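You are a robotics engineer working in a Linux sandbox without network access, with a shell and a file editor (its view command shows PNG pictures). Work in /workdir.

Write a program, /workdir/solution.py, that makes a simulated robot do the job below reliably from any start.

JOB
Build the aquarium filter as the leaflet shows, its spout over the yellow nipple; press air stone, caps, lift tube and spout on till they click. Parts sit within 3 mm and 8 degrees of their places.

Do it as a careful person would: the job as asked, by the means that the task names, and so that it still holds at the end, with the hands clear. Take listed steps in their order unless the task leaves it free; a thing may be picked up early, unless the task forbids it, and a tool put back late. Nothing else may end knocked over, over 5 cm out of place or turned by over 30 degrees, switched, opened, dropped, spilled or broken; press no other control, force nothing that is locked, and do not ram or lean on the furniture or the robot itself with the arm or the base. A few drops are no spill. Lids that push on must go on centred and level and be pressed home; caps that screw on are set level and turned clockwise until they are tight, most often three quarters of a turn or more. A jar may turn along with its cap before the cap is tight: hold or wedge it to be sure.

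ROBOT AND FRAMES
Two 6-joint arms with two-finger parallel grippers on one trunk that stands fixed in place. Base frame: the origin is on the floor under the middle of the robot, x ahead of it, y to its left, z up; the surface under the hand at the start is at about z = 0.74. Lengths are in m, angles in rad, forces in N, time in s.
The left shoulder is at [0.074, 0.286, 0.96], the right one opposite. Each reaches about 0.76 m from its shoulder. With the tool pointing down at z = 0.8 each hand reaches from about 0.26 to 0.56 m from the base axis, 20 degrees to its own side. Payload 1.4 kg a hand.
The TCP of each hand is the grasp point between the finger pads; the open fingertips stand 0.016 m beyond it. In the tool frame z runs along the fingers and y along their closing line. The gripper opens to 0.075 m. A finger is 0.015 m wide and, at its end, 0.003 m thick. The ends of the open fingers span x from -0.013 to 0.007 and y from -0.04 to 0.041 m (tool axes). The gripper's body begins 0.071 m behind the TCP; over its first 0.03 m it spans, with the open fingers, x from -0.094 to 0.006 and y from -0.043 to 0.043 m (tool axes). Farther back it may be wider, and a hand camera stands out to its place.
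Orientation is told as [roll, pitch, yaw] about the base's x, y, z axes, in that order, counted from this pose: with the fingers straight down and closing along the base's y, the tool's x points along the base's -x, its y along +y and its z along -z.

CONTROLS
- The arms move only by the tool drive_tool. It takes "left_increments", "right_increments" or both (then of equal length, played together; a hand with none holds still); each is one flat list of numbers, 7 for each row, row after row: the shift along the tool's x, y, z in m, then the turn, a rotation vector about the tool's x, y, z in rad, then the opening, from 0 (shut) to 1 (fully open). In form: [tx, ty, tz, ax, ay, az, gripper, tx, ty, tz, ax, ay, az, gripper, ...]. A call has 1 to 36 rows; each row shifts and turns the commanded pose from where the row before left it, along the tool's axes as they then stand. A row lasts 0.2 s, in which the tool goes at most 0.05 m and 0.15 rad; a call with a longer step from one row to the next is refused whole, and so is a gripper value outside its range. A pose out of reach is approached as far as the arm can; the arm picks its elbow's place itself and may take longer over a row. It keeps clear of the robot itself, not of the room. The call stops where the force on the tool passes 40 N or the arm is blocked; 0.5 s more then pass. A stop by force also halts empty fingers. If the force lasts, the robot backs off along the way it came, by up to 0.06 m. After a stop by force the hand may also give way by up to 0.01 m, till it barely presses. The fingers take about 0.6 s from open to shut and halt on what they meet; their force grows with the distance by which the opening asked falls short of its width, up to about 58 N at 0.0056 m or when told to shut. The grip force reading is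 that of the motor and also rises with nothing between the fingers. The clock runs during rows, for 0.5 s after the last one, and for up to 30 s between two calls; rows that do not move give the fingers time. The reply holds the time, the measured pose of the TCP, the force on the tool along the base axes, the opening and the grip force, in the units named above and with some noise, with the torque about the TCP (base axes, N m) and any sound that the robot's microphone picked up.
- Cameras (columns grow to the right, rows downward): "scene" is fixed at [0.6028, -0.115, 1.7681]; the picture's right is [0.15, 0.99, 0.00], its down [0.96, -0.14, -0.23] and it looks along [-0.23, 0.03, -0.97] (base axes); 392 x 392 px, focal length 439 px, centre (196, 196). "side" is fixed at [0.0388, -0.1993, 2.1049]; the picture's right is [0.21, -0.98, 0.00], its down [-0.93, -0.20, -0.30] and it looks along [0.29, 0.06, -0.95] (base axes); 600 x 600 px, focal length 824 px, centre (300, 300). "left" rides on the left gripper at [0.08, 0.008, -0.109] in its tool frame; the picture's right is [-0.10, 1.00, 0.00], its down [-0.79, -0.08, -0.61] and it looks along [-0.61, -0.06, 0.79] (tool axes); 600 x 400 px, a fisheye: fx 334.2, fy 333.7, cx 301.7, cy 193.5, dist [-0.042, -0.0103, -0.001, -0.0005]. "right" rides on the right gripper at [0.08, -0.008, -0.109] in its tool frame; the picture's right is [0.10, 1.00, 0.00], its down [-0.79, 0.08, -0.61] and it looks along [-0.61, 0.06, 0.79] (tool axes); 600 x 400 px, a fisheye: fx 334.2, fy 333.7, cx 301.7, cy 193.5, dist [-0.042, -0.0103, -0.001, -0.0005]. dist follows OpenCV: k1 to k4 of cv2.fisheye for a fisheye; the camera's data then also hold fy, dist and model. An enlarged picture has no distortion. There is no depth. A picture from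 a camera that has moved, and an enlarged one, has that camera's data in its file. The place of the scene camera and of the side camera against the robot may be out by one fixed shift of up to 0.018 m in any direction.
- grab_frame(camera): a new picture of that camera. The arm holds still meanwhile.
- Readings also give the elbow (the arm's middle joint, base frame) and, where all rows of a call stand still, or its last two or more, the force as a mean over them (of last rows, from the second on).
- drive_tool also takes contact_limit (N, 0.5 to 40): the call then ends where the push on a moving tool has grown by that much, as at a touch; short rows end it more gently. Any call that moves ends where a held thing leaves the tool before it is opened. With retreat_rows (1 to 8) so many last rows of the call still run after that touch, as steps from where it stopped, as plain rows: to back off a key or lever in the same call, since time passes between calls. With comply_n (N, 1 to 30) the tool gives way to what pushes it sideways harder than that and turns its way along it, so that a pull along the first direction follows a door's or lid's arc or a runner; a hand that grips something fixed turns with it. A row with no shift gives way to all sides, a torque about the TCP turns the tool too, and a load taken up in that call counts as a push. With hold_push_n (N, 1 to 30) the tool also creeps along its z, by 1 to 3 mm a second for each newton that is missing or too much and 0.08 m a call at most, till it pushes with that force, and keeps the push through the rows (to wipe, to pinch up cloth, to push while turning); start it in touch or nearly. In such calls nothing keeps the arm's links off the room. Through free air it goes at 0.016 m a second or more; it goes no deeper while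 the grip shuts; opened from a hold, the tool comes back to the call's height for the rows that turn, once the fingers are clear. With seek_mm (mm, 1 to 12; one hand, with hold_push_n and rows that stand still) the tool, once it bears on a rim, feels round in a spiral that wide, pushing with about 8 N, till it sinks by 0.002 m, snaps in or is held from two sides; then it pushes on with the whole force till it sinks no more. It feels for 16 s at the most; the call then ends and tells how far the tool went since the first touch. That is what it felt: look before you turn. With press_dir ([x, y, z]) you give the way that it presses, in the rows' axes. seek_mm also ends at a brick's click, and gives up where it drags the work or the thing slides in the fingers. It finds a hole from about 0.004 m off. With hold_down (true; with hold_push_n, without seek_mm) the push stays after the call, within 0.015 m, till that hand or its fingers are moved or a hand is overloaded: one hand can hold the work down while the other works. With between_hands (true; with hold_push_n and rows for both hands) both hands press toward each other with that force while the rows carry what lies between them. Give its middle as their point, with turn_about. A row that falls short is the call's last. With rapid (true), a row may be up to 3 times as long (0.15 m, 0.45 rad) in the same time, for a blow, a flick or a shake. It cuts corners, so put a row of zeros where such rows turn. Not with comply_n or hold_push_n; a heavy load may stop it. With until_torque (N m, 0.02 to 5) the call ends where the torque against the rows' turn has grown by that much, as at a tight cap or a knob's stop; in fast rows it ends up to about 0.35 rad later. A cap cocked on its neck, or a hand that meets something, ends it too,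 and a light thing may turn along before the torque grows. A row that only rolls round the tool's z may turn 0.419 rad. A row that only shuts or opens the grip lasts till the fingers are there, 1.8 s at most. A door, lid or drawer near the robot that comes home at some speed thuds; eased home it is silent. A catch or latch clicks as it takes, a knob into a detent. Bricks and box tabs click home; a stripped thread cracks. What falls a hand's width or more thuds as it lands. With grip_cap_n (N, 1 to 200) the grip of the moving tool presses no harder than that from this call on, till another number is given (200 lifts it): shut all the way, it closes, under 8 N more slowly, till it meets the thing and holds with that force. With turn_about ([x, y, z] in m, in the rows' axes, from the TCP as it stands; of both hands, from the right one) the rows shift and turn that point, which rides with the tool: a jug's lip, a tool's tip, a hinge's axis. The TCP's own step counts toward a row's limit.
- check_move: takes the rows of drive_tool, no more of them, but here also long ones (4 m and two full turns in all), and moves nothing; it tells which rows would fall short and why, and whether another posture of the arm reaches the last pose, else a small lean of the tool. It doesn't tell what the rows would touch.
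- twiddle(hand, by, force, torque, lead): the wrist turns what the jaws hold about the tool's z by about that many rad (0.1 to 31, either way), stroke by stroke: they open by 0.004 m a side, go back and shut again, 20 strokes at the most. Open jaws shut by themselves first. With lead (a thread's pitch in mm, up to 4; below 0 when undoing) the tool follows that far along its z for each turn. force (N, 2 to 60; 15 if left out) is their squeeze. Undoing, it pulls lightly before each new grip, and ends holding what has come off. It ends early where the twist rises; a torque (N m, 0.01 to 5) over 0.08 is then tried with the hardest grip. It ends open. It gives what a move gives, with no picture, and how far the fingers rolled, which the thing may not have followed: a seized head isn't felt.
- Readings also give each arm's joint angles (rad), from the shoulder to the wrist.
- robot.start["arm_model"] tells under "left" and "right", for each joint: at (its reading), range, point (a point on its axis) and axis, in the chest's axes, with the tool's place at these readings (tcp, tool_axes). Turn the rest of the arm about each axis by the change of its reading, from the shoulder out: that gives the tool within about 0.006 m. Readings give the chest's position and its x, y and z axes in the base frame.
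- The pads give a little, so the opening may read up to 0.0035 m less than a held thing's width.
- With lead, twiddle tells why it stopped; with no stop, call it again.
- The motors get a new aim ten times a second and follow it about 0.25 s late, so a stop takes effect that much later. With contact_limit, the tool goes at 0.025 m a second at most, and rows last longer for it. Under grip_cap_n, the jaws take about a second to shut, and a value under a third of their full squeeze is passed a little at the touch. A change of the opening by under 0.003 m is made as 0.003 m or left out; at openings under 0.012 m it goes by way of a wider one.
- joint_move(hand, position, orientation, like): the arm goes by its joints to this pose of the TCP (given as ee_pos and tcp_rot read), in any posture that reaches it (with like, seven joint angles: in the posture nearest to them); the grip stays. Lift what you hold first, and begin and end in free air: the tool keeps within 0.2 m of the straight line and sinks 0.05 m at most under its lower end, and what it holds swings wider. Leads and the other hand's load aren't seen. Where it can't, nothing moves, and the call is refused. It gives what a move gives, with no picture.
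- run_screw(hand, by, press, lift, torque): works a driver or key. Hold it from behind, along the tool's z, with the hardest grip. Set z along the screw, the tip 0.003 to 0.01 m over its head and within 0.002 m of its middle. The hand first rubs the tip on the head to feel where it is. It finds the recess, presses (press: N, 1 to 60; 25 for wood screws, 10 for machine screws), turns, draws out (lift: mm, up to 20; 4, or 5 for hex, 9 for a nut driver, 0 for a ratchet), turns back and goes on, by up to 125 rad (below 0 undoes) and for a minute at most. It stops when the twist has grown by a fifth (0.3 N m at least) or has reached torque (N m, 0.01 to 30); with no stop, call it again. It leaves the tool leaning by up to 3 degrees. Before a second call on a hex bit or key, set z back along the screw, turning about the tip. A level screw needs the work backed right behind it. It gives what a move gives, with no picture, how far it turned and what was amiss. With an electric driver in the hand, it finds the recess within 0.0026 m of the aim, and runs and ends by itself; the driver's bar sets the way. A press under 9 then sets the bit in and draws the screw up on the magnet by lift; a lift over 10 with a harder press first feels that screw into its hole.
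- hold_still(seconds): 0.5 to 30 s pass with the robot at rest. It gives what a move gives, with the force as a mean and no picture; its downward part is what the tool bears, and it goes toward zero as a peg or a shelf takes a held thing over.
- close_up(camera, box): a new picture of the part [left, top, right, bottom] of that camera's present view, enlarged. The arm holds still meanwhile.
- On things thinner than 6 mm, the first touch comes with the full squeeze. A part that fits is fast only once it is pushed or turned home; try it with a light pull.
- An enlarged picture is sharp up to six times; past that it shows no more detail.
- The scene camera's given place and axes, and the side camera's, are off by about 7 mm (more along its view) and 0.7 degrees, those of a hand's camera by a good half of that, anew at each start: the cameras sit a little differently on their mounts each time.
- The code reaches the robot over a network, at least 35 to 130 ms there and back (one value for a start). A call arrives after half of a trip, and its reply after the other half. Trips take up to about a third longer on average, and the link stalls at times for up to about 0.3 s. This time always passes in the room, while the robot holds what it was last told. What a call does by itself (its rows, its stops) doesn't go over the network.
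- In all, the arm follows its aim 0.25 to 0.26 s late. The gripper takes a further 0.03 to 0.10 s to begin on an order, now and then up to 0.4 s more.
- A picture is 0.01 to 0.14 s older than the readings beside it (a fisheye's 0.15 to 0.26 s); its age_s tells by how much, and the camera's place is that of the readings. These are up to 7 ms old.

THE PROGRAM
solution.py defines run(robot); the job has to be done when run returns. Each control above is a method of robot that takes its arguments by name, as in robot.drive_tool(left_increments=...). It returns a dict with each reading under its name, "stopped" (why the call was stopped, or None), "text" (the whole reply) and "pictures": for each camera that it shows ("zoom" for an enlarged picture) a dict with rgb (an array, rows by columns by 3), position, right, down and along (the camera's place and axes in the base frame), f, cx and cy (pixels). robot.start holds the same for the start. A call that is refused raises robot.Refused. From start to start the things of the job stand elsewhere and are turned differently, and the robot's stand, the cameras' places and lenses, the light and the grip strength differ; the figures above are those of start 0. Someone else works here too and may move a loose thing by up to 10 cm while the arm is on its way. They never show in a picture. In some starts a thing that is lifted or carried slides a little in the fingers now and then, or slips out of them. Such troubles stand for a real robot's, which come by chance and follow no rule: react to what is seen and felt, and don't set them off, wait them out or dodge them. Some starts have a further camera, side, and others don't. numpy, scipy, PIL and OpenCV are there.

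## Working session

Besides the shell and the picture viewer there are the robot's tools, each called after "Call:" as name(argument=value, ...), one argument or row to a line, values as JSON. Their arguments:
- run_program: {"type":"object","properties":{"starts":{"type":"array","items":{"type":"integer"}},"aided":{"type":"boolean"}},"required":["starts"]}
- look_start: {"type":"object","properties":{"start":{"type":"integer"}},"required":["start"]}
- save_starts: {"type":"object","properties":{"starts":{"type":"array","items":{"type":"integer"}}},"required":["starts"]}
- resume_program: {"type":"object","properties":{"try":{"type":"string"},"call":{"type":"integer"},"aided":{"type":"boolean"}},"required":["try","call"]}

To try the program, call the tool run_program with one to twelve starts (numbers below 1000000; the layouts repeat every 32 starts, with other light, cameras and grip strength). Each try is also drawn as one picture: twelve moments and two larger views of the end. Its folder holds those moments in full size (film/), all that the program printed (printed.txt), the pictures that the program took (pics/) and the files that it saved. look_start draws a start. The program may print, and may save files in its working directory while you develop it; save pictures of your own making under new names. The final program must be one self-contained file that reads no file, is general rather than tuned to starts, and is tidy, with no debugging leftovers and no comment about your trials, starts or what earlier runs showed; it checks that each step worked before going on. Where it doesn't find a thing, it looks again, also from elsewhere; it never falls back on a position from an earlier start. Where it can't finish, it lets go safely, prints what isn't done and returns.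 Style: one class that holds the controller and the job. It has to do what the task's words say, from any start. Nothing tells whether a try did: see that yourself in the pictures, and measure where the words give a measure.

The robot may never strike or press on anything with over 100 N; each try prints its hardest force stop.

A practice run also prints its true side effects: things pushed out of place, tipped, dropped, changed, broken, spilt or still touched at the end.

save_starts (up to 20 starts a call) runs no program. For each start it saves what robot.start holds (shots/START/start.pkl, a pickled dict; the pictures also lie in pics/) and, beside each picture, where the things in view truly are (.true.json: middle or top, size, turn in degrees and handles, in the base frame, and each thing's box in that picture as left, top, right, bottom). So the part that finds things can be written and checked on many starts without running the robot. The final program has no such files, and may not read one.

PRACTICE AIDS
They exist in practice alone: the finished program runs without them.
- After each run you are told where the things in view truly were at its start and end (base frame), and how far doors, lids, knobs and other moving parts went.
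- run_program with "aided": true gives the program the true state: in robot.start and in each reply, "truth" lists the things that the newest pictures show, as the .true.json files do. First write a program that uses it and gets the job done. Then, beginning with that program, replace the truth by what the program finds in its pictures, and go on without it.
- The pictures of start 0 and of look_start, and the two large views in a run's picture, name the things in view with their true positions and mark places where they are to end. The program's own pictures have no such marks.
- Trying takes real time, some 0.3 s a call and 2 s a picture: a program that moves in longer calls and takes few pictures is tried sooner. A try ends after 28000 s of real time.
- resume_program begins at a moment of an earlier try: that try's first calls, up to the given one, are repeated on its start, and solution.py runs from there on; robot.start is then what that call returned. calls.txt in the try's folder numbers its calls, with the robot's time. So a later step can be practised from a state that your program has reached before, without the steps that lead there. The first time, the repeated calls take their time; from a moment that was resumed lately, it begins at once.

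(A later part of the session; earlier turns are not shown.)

```bash
cd /workdir && cat src/50_estimate.py src/55_look.py src/57_find.py
```

```text
class FilterBuilder:
    """The controller and the job."""

    def __init__(self, robot):
        self.robot = robot
        self.values, self.sightings = np.zeros(0), []
        self.prior = self.posterior = Record(values=self.values, weight=np.zeros((0, 0)))
        self.errors = {
            camera: self.unknown(np.diag((ARM_SPREAD if camera in SIDE else CAMERA_SPREAD) ** -2))
            for camera in {*robot.start['pictures'], *SIDE}}
        self.fixed_cameras = sorted(set(self.errors) - set(SIDE))
        self.arms = {hand: Record(aim=read_joints(robot.start, hand), order=WIDEST, slack=None,
                                  heading=np.zeros(6), push=0.0,
                                  lag=np.array([FRICTION_LAG, -FRICTION_LAG])) for hand in SIDE}
        self.cameras = {}
        self.things, self.placed = [], {}
        self.base, self.leaflet = Record(kind='base'), None
        self.clicks = self.thuds = 0
        self.note(robot.start)

    # ------------------------------------------------------------ the estimate

    def unknown(self, weight):
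        """Adds unknowns that are expected to be zero with this weight; returns their index."""
        zeros = np.zeros(len(weight))
        self.values = np.append(self.values, zeros)
        self.prior, self.posterior = (
            Record(values=np.append(known.values, zeros), weight=block_diag(known.weight, weight),
                   factor=None) for known in (self.prior, self.posterior))
        return np.arange(len(self.values) - len(weight), len(self.values))

    def arm_mount(self, hand):
        return shift(*ROOT[hand]) @ twist(self.values[self.errors[hand][:6]]) @ shift(*-ROOT[hand])

    def stance(self, hand):
        """What decides an arm's true pose just now."""
        arm = self.arms[hand]
        if arm.slack is None:
            arm.slack = self.unknown(np.eye(6) / (0.0012 + 0.01 * max(1 - arm.q[2], 0)) ** 2)
        causes = error_causes(hand, arm.q, arm.heading, arm.push)
        return Record(hand=hand, q=arm.q + causes @ USUAL_ERRORS, values=None,
                      causes=np.hstack([causes, np.eye(6)]),
                      index=np.append(self.errors[hand][:30], arm.slack))

    def true_tool(self, stance):
        """The tool's true pose in a stance, and how it moves with each unknown."""
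        if stance.values is not self.values:
            q = stance.q + stance.causes @ self.values[stance.index[6:]]
            tool, axes, points = chain(stance.hand, q)
            mount = self.arm_mount(stance.hand)
            joints = adjoint(mount) @ np.hstack([np.cross(points, axes), axes]).T
            root = adjoint(shift(*ROOT[stance.hand])) @ twist_slope(self.values[stance.index[:6]])
            stance.slope = np.hstack([root, joints @ stance.causes])
            stance.pose, stance.values = mount @ tool, self.values
        return stance.pose, stance.slope, stance.index

    def locate(self, link, carrier=None):
        """The pose of a camera or a part: in the room, on a hand in some stance, or on the base."""
        pose = link.pose @ twist(self.values[link.index])
        own = adjoint(link.pose) @ twist_slope(self.values[link.index])
        if carrier is None:
            return pose, own, link.index
        outer, slope, index = (self.true_tool if hasattr(carrier, 'hand') else self.locate)(carrier)
        return outer @ pose, np.hstack([slope, adjoint(outer) @ own]), np.append(index, link.index)

    def relation(self, camera, part):
        """A part's pose in a camera's frame, and its own twist for each unknown that bears on it."""
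        camera, camera_slope, camera_index = self.locate(*camera)
        part, part_slope, part_index = self.locate(*part)
        slope = adjoint(inverse(part)) @ np.hstack([part_slope, -camera_slope])
        return inverse(camera) @ part, slope, np.append(part_index, camera_index)

    def misfit(self, sighting):
        seen, slope, index = self.relation(sighting.camera, sighting.part)
        fit = sighting.fit
        return fit.want - fit.gain @ untwist(inverse(fit.seen) @ seen), fit.gain @ slope, index

    def uncertainty(self, view, thing):
        """The covariance of a thing's own twist, as seen from a view."""
        _, slope, index = self.relation((view.link, view.stance), self.anchor(thing))
        known = self.posterior
        known.factor = known.factor or cho_factor(known.weight, check_finite=False)
        slopes = np.zeros((len(self.values), 6))
        np.add.at(slopes, index, slope.T)
        return slopes.T @ cho_solve(known.factor, slopes, check_finite=False)

    def solve(self, tolerances=(1e4, 300, 40, 15)):
        """Brings all unknowns into line with all sightings, discounting those that disagree."""
        for tolerance in tolerances:
            normal = self.prior.weight.copy()
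            right = normal @ (self.prior.values - self.values)
            for sighting in self.sightings:
                miss, slope, index = self.misfit(sighting)
                weight = 1 / (1 + miss @ miss / tolerance)
                np.add.at(normal, np.ix_(index, index), weight * slope.T @ slope)
                np.add.at(right, index, weight * slope.T @ miss)
            factor = cho_factor(normal, check_finite=False)
            self.values = self.values + cho_solve(factor, right, check_finite=False)
            self.posterior = Record(values=self.values, weight=normal, factor=factor)

    def sum_up(self):
        """Folds the sightings so far into the prior, which keeps the solving quick."""
        self.prior, self.sightings = self.posterior, []

    def tool(self, hand):
        return self.true_tool(self.stance(hand))[0]

    def anchor(self, thing):
        if thing.hand:
            return thing.link, self.stance(thing.hand)
        return thing.link, self.base.link if thing.built else None

    def pose(self, thing):
        return self.locate(*self.anchor(thing))[0]

    def expect(self, thing, pose, spread, hand=None, built=False):
        """From now on the thing is near this pose; in a hand, the spread is in the tool's axes."""
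        if hand or built:
            pose = inverse(self.tool(hand) if hand else self.pose(self.base)) @ pose
        weight = tether(pose, spread, np.zeros(3) if hand else None)
        thing.link = Record(pose=pose, index=self.unknown(weight))
        thing.hand, thing.built = hand, built

    def add_thing(self, kind, pose):
        thing = self.base if kind == 'base' else Record(kind=kind)
        self.lay(thing, pose)
        self.things.append(thing)
        if thing is self.base and not self.leaflet:
            corners = moved(pose, LEAFLET)
            face = np.linspace(np.linspace(*corners[:2], 30), np.linspace(*corners[2:4], 30), 40)
            foot = np.linspace(corners[:2], corners[6:], 20)
            self.leaflet = Record(planes=hull_planes(corners) - (0, 0, 0, 3 * MM),
                                  points=np.vstack([*face, *foot]))
        return thing

    def lay(self, thing, pose, doubt=0.02):
        self.expect(thing, pose, resting_spread(pose, doubt, 8 * doubt))

    def skin(self, thing):
        return moved(self.pose(thing), SKIN[thing.kind])

    def others(self, thing):
        return [other for other in self.things if other is not thing]

    def held(self, hand):
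        return next((thing for thing in self.things if thing.hand == hand), None)

    # ------------------------------------------------------------ looking

    def picture(self, camera, points=None):
        """A new view; it is enlarged round the points, if any are given. None if it misses them."""
        if camera in SIDE:
            self.arms[camera].slack = None
        if points is None:
            return self.prepared(camera, self.robot.grab_frame(camera=camera)['pictures'][camera])
        whole = self.cameras[camera]
        pose = self.locate(whole.link, self.stance(camera) if camera in SIDE else None)[0]
        pixels = project(whole, moved(inverse(pose), points))
        pixels = pixels[in_picture(whole, pixels, 0)]
        if len(pixels) < 0.3 * len(points):
            return None
        size = np.array(whole.rgb.shape[1::-1])
        span = int(max(1.1 * np.ptp(pixels, axis=0).max() + 16, size[0] / 6))
        if span > 0.9 * size[1]:
            return self.picture(camera)
        corner = np.clip((pixels.min(0) + pixels.max(0) - span) / 2, 0, size - span).astype(int)
        reply = self.robot.close_up(camera=camera, box=np.append(corner, corner + span).tolist())
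        return self.prepared(camera, reply['pictures']['zoom'])

    def mosaic(self, camera):
        """A fixed camera's view of the table, pieced together from enlarged pictures."""
        whole = self.picture(camera)
        pixels = pixels_of(whole, GROUND[::8, ::8].reshape(-1, 3))
        pixels = pixels[in_picture(whole, pixels, 0)]
        zoom = np.clip(1350 * norm(whole.pose[:3, 3] - GROUND.mean((0, 1))) / whole.focal[0], 1, 4)
        size = np.array(whole.rgb.shape[1::-1])
        span = int(size.min() / zoom)
        low = np.minimum(pixels.min(0), size - span).astype(int)
        high = np.maximum(pixels.max(0).astype(int), low + span)
        focal, centre = whole.focal[0] * zoom, (whole.centre + 0.5 - low) * zoom - 0.5
        rgb = np.zeros((*((high - low) * zoom).astype(int)[::-1], 3), np.float32)
        steps = [np.linspace(a, b - span, int(np.ceil((b - a - 6) / (span - 6)))).astype(int)
                 for a, b in zip(low, high)]
        for corner in itertools.product(*steps):
            box = np.append(corner, np.add(corner, span)).tolist()
            tile = make_view(self.robot.close_up(camera=camera, box=box)['pictures']['zoom'])
            scale = focal / tile.focal
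            cv2.warpAffine(tile.rgb, np.column_stack([np.diag(scale), centre - scale * tile.centre]),
                           rgb.shape[1::-1], rgb, cv2.INTER_LINEAR, cv2.BORDER_TRANSPARENT)
        right, down, along, position = tile.pose[:3].T
        return self.prepared(camera, dict(rgb=rgb, right=right, down=down, along=along, f=focal,
                                          position=position, cx=centre[0] + 0.5, cy=centre[1] + 0.5))

    def prepared(self, camera, picture):
        """A picture as a view: tied into the estimate, and with the table's colour as white."""
        view = make_view(picture)
        view.stance = self.stance(camera) if camera in SIDE else None
        first = self.cameras.setdefault(camera, view)
        if first is view:
            view.white = table_colour(view)
            view.mount = view.pose
            if camera in SIDE:
                view.mount = inverse(forward(camera, self.arms[camera].q)) @ view.pose
        view.link = Record(pose=first.mount, index=self.errors[camera][-6:])
        self.aim_view(view)
        view.screens = [planes @ view.pose for hand in SIDE
                        for planes in self.arm_hulls(hand, hand == camera)]
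        view.rgb /= first.white
        view.traits = colour_traits(view.rgb)
        return view

    def aim_view(self, view):
        view.pose = self.locate(view.link, view.stance)[0]

    def arm_hulls(self, hand, own):
        """The convex bodies by which an arm hides things from its own camera or from another."""
        arm, tool = self.arms[hand], self.tool(hand)
        pieces = [moved(tool, corners) for corners in gripper_corners(arm.opening)]
        if own:
            return [hull_planes(corners) - (0, 0, 0, 1.5 * MM) for corners in pieces[:7]]
        joints = chain(hand, arm.q)[2]
        cube = np.array(list(itertools.product((-0.035, 0.035), repeat=3)))
        pieces += [np.vstack([a + cube, b + cube]) for a, b in zip(joints[1:4], joints[2:5])]
        return [hull_planes(corners) - (0, 0, 0, 2 * MM) for corners in pieces]

    def in_sight(self, view, points, own=None):
        """Which points the view shows, past the robot, the leaflet and the other things."""
        local, eye = moved(inverse(view.pose), points), view.pose[:3, 3]
        seen = in_picture(view, project(view, local)) & (local[:, 2] > 0.45 * norm(local, axis=1))
        if not seen.any():
            return seen
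        for planes in view.screens:
            seen &= ~hull_hides(planes, local, np.zeros(3))
        if self.leaflet:
            seen &= ~hull_hides(self.leaflet.planes, points, eye)
        for thing in self.others(own):
            seen[seen] = ~shape_hides(SHAPES[thing.kind], self.pose(thing), points[seen], eye)
        return seen

    def visible_edges(self, view, thing, pose):
        """A thing's edges that are in sight, and what share of its outline they make."""
        edges = edges_of(view, thing.kind, pose)
        seen = self.in_sight(view, moved(pose, edges['at'] + 0.3 * MM * edges['out']), thing)
        shown = seen[edges['outline']]
        return edges[seen], shown.mean() if shown.sum() >= 10 else 0.0

    def fit(self, view, thing, pose, covariance):
        """Fits a thing to the view near a pose; None if too little of it is in sight."""
        edges, share = self.visible_edges(view, thing, pose)
        if share < 0.3 and edges['outline'].sum() < 70:
            return None
        covariance = 4 * covariance + np.diag([0.5 * MM] * 3 + [0.004] * 3) ** 2
        across = (view.pose[:3, :2].T @ pose[:3, :3]
                  @ np.hstack([np.eye(3), -skew(edges['at'].mean(0))]))
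        doubt = min(np.sqrt(np.trace(across @ covariance @ across.T)), 0.016)
        if doubt > 3.5 * MM:
            step = max(1.2 * MM, doubt / 8)
            poses = nudged(pose, view.pose[:3, :2].T, [round(doubt / step)] * 2, step)
            scores = outline_scores(view, poses, edges, step)
            offset = (poses[scores.argmax()] - pose)[:3, 3] @ view.pose[:3, :2]
            pose = pose @ twist(covariance @ across.T
                                @ np.linalg.solve(across @ covariance @ across.T, offset))
        leash = tether(np.eye(4), [5 * MM] * 3 + [0.06] * 3, edges['at'].mean(0))
        fit = fit_edges(view, pose, edges, np.linalg.inv(covariance) + leash, min(doubt, 1.5 * MM))
        fit.share = share
        return fit

    def observe(self, view, things):
        """Measures the things in a view and updates the estimate; the view keeps the fits."""
        self.sightings = [old for old in self.sightings if old.camera[0] is not view.link]
        view.fits, fresh = {}, []
        for thing in things:
            fit = self.fit(view, thing, self.pose(thing), self.uncertainty(view, thing))
            if fit:
                view.fits[id(thing)] = fit
                fresh.append(Record(camera=(view.link, view.stance), part=self.anchor(thing), fit=fit))
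        self.sightings += [sighting for sighting in fresh if sighting.fit.match > GOOD_MATCH]
        self.solve()
        self.aim_view(view)
        for sighting in fresh:
            sighting.fit.strain = norm(self.misfit(sighting)[0]) ** 2

    def register(self, view):
        """Ties in a view whose camera may still be some degrees and centimetres off."""
        if not self.things:
            self.discover([view])
        guess, turn, edges = view.pose, np.eye(4), np.zeros(0, EDGE_POINT)
        for thing in self.things:
            pose = self.pose(thing)
            edges = np.append(edges, moved_edges(pose, self.visible_edges(view, thing, pose)[0]))
        if edges['outline'].sum() < 30:
            return
        for reach, step, gap in ((0.16, 0.02, 6 * MM), (0.02, 0.007, 3 * MM)):
            pans = np.arange(-reach, reach + step / 2, step)
            turns = np.array([twist([0, 0, *pan]) for pan in itertools.product(
                (-step, 0, step), pans, pans, np.arange(-2, 3) * 2 * step)])
            scores = outline_scores(view, guess @ turns @ inverse(guess), edges, gap, 160)
            edges = moved_edges(guess @ turns[scores.argmax()] @ inverse(guess), edges)
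            turn = turns[scores.argmax()] @ turn
        view.pose = guess @ inverse(turn)
        self.observe(view, self.things)
        self.observe(view, self.things)


    # ------------------------------------------------------------ finding the parts

    def missing(self):
        return [kind for kind in SHAPES if sum(thing.kind == kind for thing in self.things)
                < (len(STEPS[kind].sides) if kind in STEPS else 1)]

    def vacant(self, kind, spot):
        radius = SHAPES[kind][-1].profile[:, 0].max()
        return all(norm(self.skin(thing) - spot, axis=1).min() > 0.8 * radius for thing in self.things)

    def candidates(self, views, kind):
        """Poses at which the views seem to show a part of this kind, each with a rating."""
        spots, found = colour_spots(views, kind)[:60], []
        shown = np.transpose([self.in_sight(view, spots) for view in views])
        spots = [(spot, list(itertools.compress(views, seen))) for spot, seen in zip(spots, shown)
                 if seen.any() and self.vacant(kind, spot)]
        for spot, showing in spots[:7]:
            showing.sort(key=lambda view: norm(view.pose[:3, 3] - spot) / view.focal[0])
            for pose, likelihood in likely_poses(showing[0], kind, spot):
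                fits = []
                for view in showing[:5]:
                    pose = fits[0].pose if fits else pose
                    hold = tether(pose, resting_spread(pose, MM if fits else 2 * MM, 0.05), spot)
                    fits += filter(None, [self.fit(view, Record(kind=kind), pose, np.linalg.inv(hold))])
                if fits:
                    found.append(Record(kind=kind, pose=fits[0].pose,
                                        rating=likelihood * mean_rating(fits)))
        return found

    def discover(self, views):
        """Adds the missing parts that the views show, the plainest first."""
        count = None
        while count != len(self.things):
            count, kinds = len(self.things), self.missing()
            found = [one for kind in (['base'] if 'base' in kinds else kinds)
                     for one in self.candidates(views, kind) if one.rating > GOOD_RATING]
            for one in sorted(found, key=lambda one: -one.rating):
                middle = moved(one.pose, middle_of(SHAPES[one.kind][-1]))
                if one.kind in self.missing() and self.vacant(one.kind, middle):
                    self.add_thing(one.kind, one.pose)

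    def account(self, views):
        """Drops the things that the views don't bear out, and adds those that they show."""
        self.review(views)
        for thing in self.things:
            fits = [view.fits[id(thing)] for view in views if id(thing) in view.fits]
            if fits and not thing.built and mean_rating(fits) < GOOD_RATING * (thing is not self.base):
                self.forget(thing)
        if self.missing():
            self.discover(views)
            self.review(views)

    def review(self, views):
        for view in views:
            self.aim_view(view)
            self.observe(view, self.things)

    def forget(self, thing):
        self.things = self.others(thing)
        self.placed = {seat: other for seat, other in self.placed.items() if other is not thing}

    def take_stock(self, thorough):
        """Looks over the table with the fixed cameras and, if need be, with the hands' cameras."""
        for hand in SIDE:
            self.park(hand)
        views = [self.mosaic(camera) for camera in self.fixed_cameras]
        for view in views:
            self.register(view)
        if not thorough:
            self.account(views)
        if thorough or self.missing():
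            self.account(views + self.survey('left') + self.survey('right'))
        self.sum_up()
```

```bash
cd /workdir && cat src/60_move.py src/65_plan.py
```

```text
    # ------------------------------------------------------------ moving

    def note(self, reply):
        for hand, arm in self.arms.items():
            arm.q, arm.opening = read_joints(reply, hand), reply[hand + '_gripper_width']
            arm.force = np.array(reply[hand + '_contact_force'])
        self.clicks += any(sound in reply['text'] for sound in ('snap', 'click'))
        self.thuds += 'thud' in reply['text']
        return reply

    def joint_errors(self, hand, q, heading=0.0):
        return error_causes(hand, q, heading) @ (USUAL_ERRORS + self.values[self.errors[hand][6:30]])

    def joints_for(self, hand, tool):
        """The joint readings at which the tool truly has this pose."""
        true = backward(hand, inverse(self.arm_mount(hand)) @ tool)
        q = true - self.values[self.errors[hand][6:12]]
        return true - self.joint_errors(hand, q) if joint_room(q) > 0 else q

    def tool_at(self, hand, q):
        return self.arm_mount(hand) @ forward(hand, q + self.joint_errors(hand, q))

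    def play(self, hand, q, heading):
        """How far the links trail the motors after a move with this heading."""
        return self.joint_errors(hand, q) - self.joint_errors(hand, q, heading)

    def posture(self, hand):
        arm = self.arms[hand]
        return arm.q - self.play(hand, arm.q, arm.heading)

    def relax(self, hand):
        """Makes the place where the arm stands its commanded pose."""
        arm = self.arms[hand]
        arm.aim, tool = arm.q, forward(hand, arm.q)
        turn = Rotation.from_matrix(tool[:3, :3] @ FINGERS_DOWN).as_euler('xyz')
        self.note(self.robot.joint_move(hand=hand, position=tool[:3, 3].tolist(),
                                        orientation=turn.tolist()))

    def drive(self, hand, aims, opening=None, **options):
        """Commands these joint angles, one set a row; False if a loose grip cut the move short."""
        arm = self.arms[hand]
        arm.order = arm.order if opening is None else opening
        for first in range(0, len(aims), 36):
            batch = [arm.aim, *aims[first:first + 36]]
            poses = [forward(hand, q) for q in batch]
            rows = [[*untwist(inverse(a) @ b), arm.order / WIDEST] for a, b in zip(poses, poses[1:])]
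            options[hand + '_increments'] = np.ravel(rows).tolist()
            reply = self.note(self.robot.drive_tool(**options))
            arm.aim = batch[-1]
            if reply['stopped']:
                self.relax(hand)
                if 'left the tool' in reply['stopped']:
                    return False
                raise RuntimeError(f"the {hand} arm {reply['stopped']}")
        return True

    def follow(self, hand, path, speed=1.0, opening=None, free=True, restarts=12):
        """Runs smoothly through joint angles, with each joint led by what friction holds back."""
        arm = self.arms[hand]
        path = np.clip([self.posture(hand), *path], JOINT_LOW - (0, 0, 0.1, 0, 0, 0), JOINT_HIGH)
        poses = [forward(hand, q) for q in path]
        steps = [untwist(inverse(a) @ b) for a, b in zip(poses, poses[1:])]
        lengths = np.maximum([max(norm(s[:3]) / 0.035, norm(s[3:]) / 0.11) for s in steps],
                             abs(np.diff(path, axis=0)).max(1) / 0.18) + 1e-9
        count = int(lengths.sum() / speed + 2.5)
        pace = np.minimum(np.minimum(np.arange(1, count + 1), np.arange(count, 0, -1)), 2.5)
        rows = np.transpose([np.interp(np.cumsum(pace) / pace.sum() * lengths.sum(),
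                                       np.append(0, np.cumsum(lengths)), joint) for joint in path.T])
        lead, last, heading, aims = arm.aim - arm.q, path[0], arm.heading, []
        for q in [*rows, rows[-1]]:
            turning = abs(q - last) > 0.0008
            heading, last = np.where(turning, np.sign(q - last), heading), np.where(turning, q, last)
            change = np.where(last == path[0], arm.lag.mean(0), np.where(heading > 0, *arm.lag)) - lead
            lead = lead + change / max(1, abs(change).sum() / 0.035)
            aims.append(q + self.play(hand, q, heading) + lead)
        before, arm.push = arm.q, 0.0
        if not self.drive(hand, aims, opening):
            rest = path[min(norm(path - arm.q, axis=1).argmin() + 1, len(path) - 1):]
            if not restarts:
                raise RuntimeError(f'the {hand} hand keeps losing its grip')
            return self.follow(hand, rest, speed, opening, free, restarts - 1)
        far = np.ptp(path, axis=0) > 0.02
        went = np.where(abs(arm.q - before) > 0.0005, arm.q - before, 0)
        arm.heading = np.where(far, heading, np.clip(arm.heading + went / PLAY, -1, 1))
        for lag, sign in zip(arm.lag, (1, -1)):
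            ran = (heading == sign) & (last != path[0]) & free
            felt = sign * np.clip(sign * (arm.aim - arm.q), -FRICTION_LAG, 3 * FRICTION_LAG)
            lag[ran] += 0.35 * (felt - lag)[ran]

    def straight(self, hand, goal, speed=0.5, free=True):
        start = self.tool(hand)
        step = untwist(inverse(start) @ goal)
        count = int(norm(step[:3]) / 0.01 + norm(step[3:]) / 0.1) + 1
        slack = self.posture(hand) - self.joints_for(hand, start)
        self.follow(hand, [self.joints_for(hand, start @ twist(step * (i + 1) / count)) + slack
                           for i in range(count)], speed, free=free)

    def settle(self, hand, goal, tolerance, point=np.zeros(3), height_matters=1.0):
        """Goes straight to a pose and corrects till a point of the tool frame is at its place.

        The wrist makes the small corrections where it can, as it sticks less than the arm.
        """
        weights = np.array([1, 1, height_matters])
        self.straight(hand, goal, 0.3)
        for attempt in range(12):
            place, q = moved(self.tool(hand), point), self.posture(hand)
            miss = (moved(goal, point) - place) * weights
            if norm(miss) < tolerance * (1 + attempt / 8):
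                break
            slope = weights[:, None] * point_jacobian(hand, q + self.joint_errors(hand, q), place)
            slope[:, :3] = 0
            turn = np.linalg.solve(slope.T @ slope + 0.03 ** 2 * np.eye(6), slope.T @ miss)
            if norm(turn) < 0.02 and norm(miss - slope @ turn) < 0.8 * tolerance * (1 + attempt / 8):
                self.follow(hand, [q + 0.9 * turn])
            else:
                self.straight(hand, goal, 0.3)
        return norm(miss)

    def set_fingers(self, hand, opening, **options):
        for _ in range(4):
            if self.drive(hand, [self.arms[hand].aim] * 3, opening, **options):
                break

    def obstacles(self, hand, own=None, parked=False, more=()):
        """Points on all that a hand has to keep off, each with an extra distance to keep."""
        clouds = [(self.skin(thing), 0) for thing in self.others(own) if thing.hand != hand]
        clouds += [(points, 0) for points in more]
        if self.leaflet:
            clouds.append((self.leaflet.points, 6 * MM))
        other = OTHER[hand]
        q = PARKED[other] if parked else self.arms[other].q
        joints, tool = chain(other, q)[2], self.tool_at(other, q)
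        clouds += [(np.linspace(a, b, 6), 0.05) for a, b in zip(joints[1:4], joints[2:5])]
        clouds.append((moved(tool, np.vstack(gripper_corners(self.arms[other].opening))), 0.02))
        return Record(points=np.vstack([points for points, _ in clouds]),
                      pads=np.concatenate([np.full(len(points), pad) for points, pad in clouds]))

    def route_room(self, hand, path, world):
        """The room round the hand and its load at each point of a path."""
        arm, load = self.arms[hand], self.held(hand)
        opening = arm.opening if load else WIDEST
        corners = np.vstack(gripper_corners(opening))
        if load:
            hold = inverse(self.tool(hand)) @ self.pose(load)
            corners = np.vstack([corners, moved(hold, SKIN[load.kind])])
        rooms = []
        for q in path:
            tool = self.tool_at(hand, q)
            rooms.append(min(hand_room(hand, q, tool, opening, world), free_height(tool, corners)))
            if load:
                rooms[-1] = min(rooms[-1], part_room(load.kind, tool @ hold, world))
        return np.array(rooms)

    def route(self, hand, goal):
        """The shortest of some detours to the goal's joint angles that keeps off everything."""
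        start, world = self.arms[hand].q, self.obstacles(hand)

        def detours(q):
            tool = self.tool_at(hand, q)
            lifted = [np.clip(self.joints_for(hand, raised(tool @ shift(0, 0, -back), up)),
                              JOINT_LOW, JOINT_HIGH)
                      for up, back in ((0.03, 0), (0.07, 0), (0.13, 0), (0.05, 0.06))]
            drawn_in = np.append(q[0], PARKED[hand][1:])
            return [[q], *([q, via] for via in lifted), [q, drawn_in], [q, lifted[1], drawn_in]]

        routes = [a + b[::-1] for a, b in itertools.product(detours(start), detours(goal))]
        best = -np.inf, None
        for stops in sorted(routes, key=lambda stops: norm(np.diff(stops, axis=0), axis=1).sum()):
            path = [start] + [q for a, b in zip(stops, stops[1:])
                              for q in joint_line(a, b, int(norm(b - a) / 0.06) + 1)]
            rooms = self.route_room(hand, path, world)
            tcp = np.array([forward(hand, q)[:3, 3] for q in path])
            wanted = np.minimum(*(rooms[end] - 2 * MM + 0.15 * norm(tcp - tcp[end], axis=1)
                                  for end in (0, -1)))
            best = max(best, ((rooms - np.minimum(wanted, 0.02)).min(), path), key=lambda b: b[0])
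            if best[0] >= 0:
                break
        if best[0] < -0.015:
            raise RuntimeError(f'no free way for the {hand} hand')
        return best[1][1:]

    def travel(self, hand, goal, opening=None):
        if abs(goal - self.arms[hand].q).max() > 0.02:
            self.follow(hand, self.route(hand, goal), opening=opening)
        elif opening is not None:
            self.set_fingers(hand, opening)

    def park(self, hand):
        if abs(PARKED[hand] - self.arms[hand].q).max() > 0.1:
            self.travel(hand, PARKED[hand])

    # ------------------------------------------------------------ choosing grips

    def seat(self, kind, side):
        return self.pose(self.base) @ shift(0, side * POST_SPACING, STEPS[kind].seat)

    def strains(self, hand, tools):
        q = backward(hand, inverse(self.arm_mount(hand)) @ tools)
        return strain(q - self.joint_errors(hand, PARKED[hand]))

    def site(self, kind, pose, worlds, seated=False, firm=0.03):
        """A place where a part is taken or left, with the least cost of each hand, grip and spin.

        Obstacles are reckoned with later, for the few choices that come into question.
        """
        step, grips = STEPS[kind], GRIPS[kind]
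        tools = pose @ np.array([grip.poses for grip in grips])
        down, lean = -tools[..., 2, 2], abs(tools[..., 2, 1])
        if seated:
            rise = step.depth + 0.015
            usable, extra = down > -0.1, (1.5 if step.clicks else 0.5) * (1 - down)
        else:
            rise = HOVER
            heights = np.array([free_height(spun, grip.corners) for spun, grip in zip(tools, grips)])
            usable = (heights > 1.2 * MM) & (down > 0.5) & (lean < 0.72)
            extra = 4 * lean + np.exp(-abs(heights) / (2 * MM))
        floors = {hand: np.full(usable.shape, np.inf) for hand in SIDE}
        for hand, floor in floors.items():
            floor[usable] = extra[usable] + 0.65 * sum(
                self.strains(hand, raised(tools[usable], up)) for up in (0, rise))
        return Record(kind=kind, pose=pose, worlds=worlds, seated=seated, firm=firm, rise=rise,
                      floors=floors, ways={},
                      least={hand: floor.min(1) for hand, floor in floors.items()})

    def table_cost(self, site, way):
        """What tight room adds to the cost of a way to take or to leave a resting part."""
        corners = way.grip.corners
        if moved(way.tool, corners)[:, 0].min() < 0.15:
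            return np.inf
        room = free_height(way.tool, corners[corners[:, 2] < -0.02])
        for up in (0, 0.02, HOVER):
            room = min(room, self.room_at(way.hand, raised(way.tool, up), way.gape,
                                          site.worlds[way.hand]))
            if room < 2 * MM:
                return np.inf
        return 2 * np.exp(-room / (5 * MM))

    def seat_cost(self, site, way):
        """The like at a seat. A part that slides down a post may be let go somewhat above it."""
        grip, clicks, best = way.grip, STEPS[site.kind].clicks, np.inf
        for fall in np.arange(0, MM if clicks else min(0.06, site.rise - 0.035), 0.004):
            if best < 30 * fall:
                break
            tool = raised(way.tool, fall)
            room = free_height(tool, grip.corners)
            for opening in (way.gape, grip.width):
                if room > 2.5 * MM:
                    room = min(room, self.room_at(way.hand, tool, opening, site.worlds[way.hand]))
            cost = 30 * fall + 1.5 * np.exp(-room / (4 * MM)) if room > 2.5 * MM else np.inf
            if cost < best:
                best, way.fall = cost, fall
        if clicks and best < np.inf:
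            limit = press_limit(way.hand, self.joints_for(way.hand, way.tool), site.pose[:3, 3])
            best += site.firm * (FULL_PRESS - limit)
        return best

    def room_at(self, hand, tool, opening, world):
        return hand_room(hand, self.joints_for(hand, tool), tool, opening, world)

    def best_way(self, site, hand, index):
        """The best spin for one hand and one grip at a site."""
        if (hand, index) not in site.ways:
            grip, floors = GRIPS[site.kind][index], site.floors[hand][index]
            best = Record(cost=np.inf)
            for spin, gape in itertools.product(np.argsort(floors), GAPES):
                floor = floors[spin] + 50 * (GAPES[0] - gape)
                if floor < best.cost - 0.1:
                    way = Record(hand=hand, index=index, grip=grip, hold=grip.poses[spin],
                                 tool=site.pose @ grip.poses[spin], fall=0.0,
                                 gape=min(grip.width + gape, WIDEST))
                    way.cost = floor + (self.seat_cost if site.seated else self.table_cost)(site, way)
                    best = min(best, way, key=COST)
            site.ways[hand, index], site.least[hand][index] = best, best.cost
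        return site.ways[hand, index]

    def best_move(self, sites, limit=np.inf):
        """The cheapest hand and grip that serve at all of the sites, if one is under the limit."""
        best = Record(cost=np.inf)
        for floor, hand, index in move_floors(sites):
            if floor >= min(limit, best.cost - 0.1):
                break
            cost, ways = GRIPS[sites[0].kind][index].cost, []
            for site in sites:
                if cost < min(limit, best.cost):
                    ways.append(self.best_way(site, hand, index))
                    cost += ways[-1].cost
            if cost < min(limit, best.cost):
                best = Record(take=ways[0], leave=ways[-1], goal=sites[-1], cost=cost)
        return best

    def worlds(self, thing, in_turn=False):
        """Each hand's obstacles; in the thing's turn, with all that is built in before it."""
        before = list(STEPS)[:list(STEPS).index(thing.kind)] if in_turn else []
        more = [moved(self.seat(kind, side), SKIN[kind])
                for kind in before for side in STEPS[kind].sides if (kind, side) not in self.placed]
        return {hand: self.obstacles(hand, thing, True, more) for hand in SIDE}

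    def taking_cost(self, thing, in_turn=False):
        return self.best_move([self.site(thing.kind, self.pose(thing), self.worlds(thing, in_turn))]).cost

    def stops(self, kind, worlds):
        return [self.site(kind, rest, worlds) for place in self.spare_places(worlds['left'])
                for rest in rest_poses(kind, place) if part_room(kind, rest, worlds['left']) > 0.012]

    def plan(self, thing, side, aside=False):
        """How to take a thing and where to: its seat or else a handier resting place."""
        worlds = self.worlds(thing, in_turn=True)
        origin = self.site(thing.kind, self.pose(thing), self.worlds(thing))
        goal = self.site(thing.kind, self.seat(thing.kind, side), worlds, seated=True)
        best = Record(cost=np.inf) if aside else self.best_move([origin, goal])
        if best.cost <= 4 + self.best_move([origin]).cost:
            return best
        stops = self.stops(thing.kind, worlds)
        stops.sort(key=lambda stop: move_floors([stop, goal])[0][0] + move_floors([origin, stop])[0][0])
        for stop in stops:
            first = move_floors([origin, stop])[0][0] + 2
            onward = self.best_move([stop, goal], best.cost - 0.3 - first if first < np.inf else 0)
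            if onward.cost < np.inf:
                move = self.best_move([origin, stop], best.cost - onward.cost - 2)
                move.cost += onward.cost + 2
                best = min(best, move, key=COST)
        for stop in stops:
            if best.cost == np.inf:
                best = self.best_move([origin, stop])
        return best

    def spare_places(self, world):
        """Free places on the table round the base, the roomiest first."""
        places = moved(self.pose(self.base), np.array(list(itertools.product(
            np.arange(-0.16, 0.09, 0.03), np.arange(-0.27, 0.28, 0.03), [0]))))
        places = places[abs(places[:, 1]) < 0.22]
        low = world.points[world.points[:, 2] < TABLE + 0.06, :2]
        rooms = [min(norm(low - place[:2], axis=1).min(), 0.09) - 0.1 * norm(place[:2] - (0.36, 0))
                 for place in places]
        chosen = []
        for place in places[np.argsort(rooms)[::-1]]:
            if len(chosen) < 8 and all(norm(place - other) > 0.05 for other in chosen):
                chosen.append(place)
        return chosen
```

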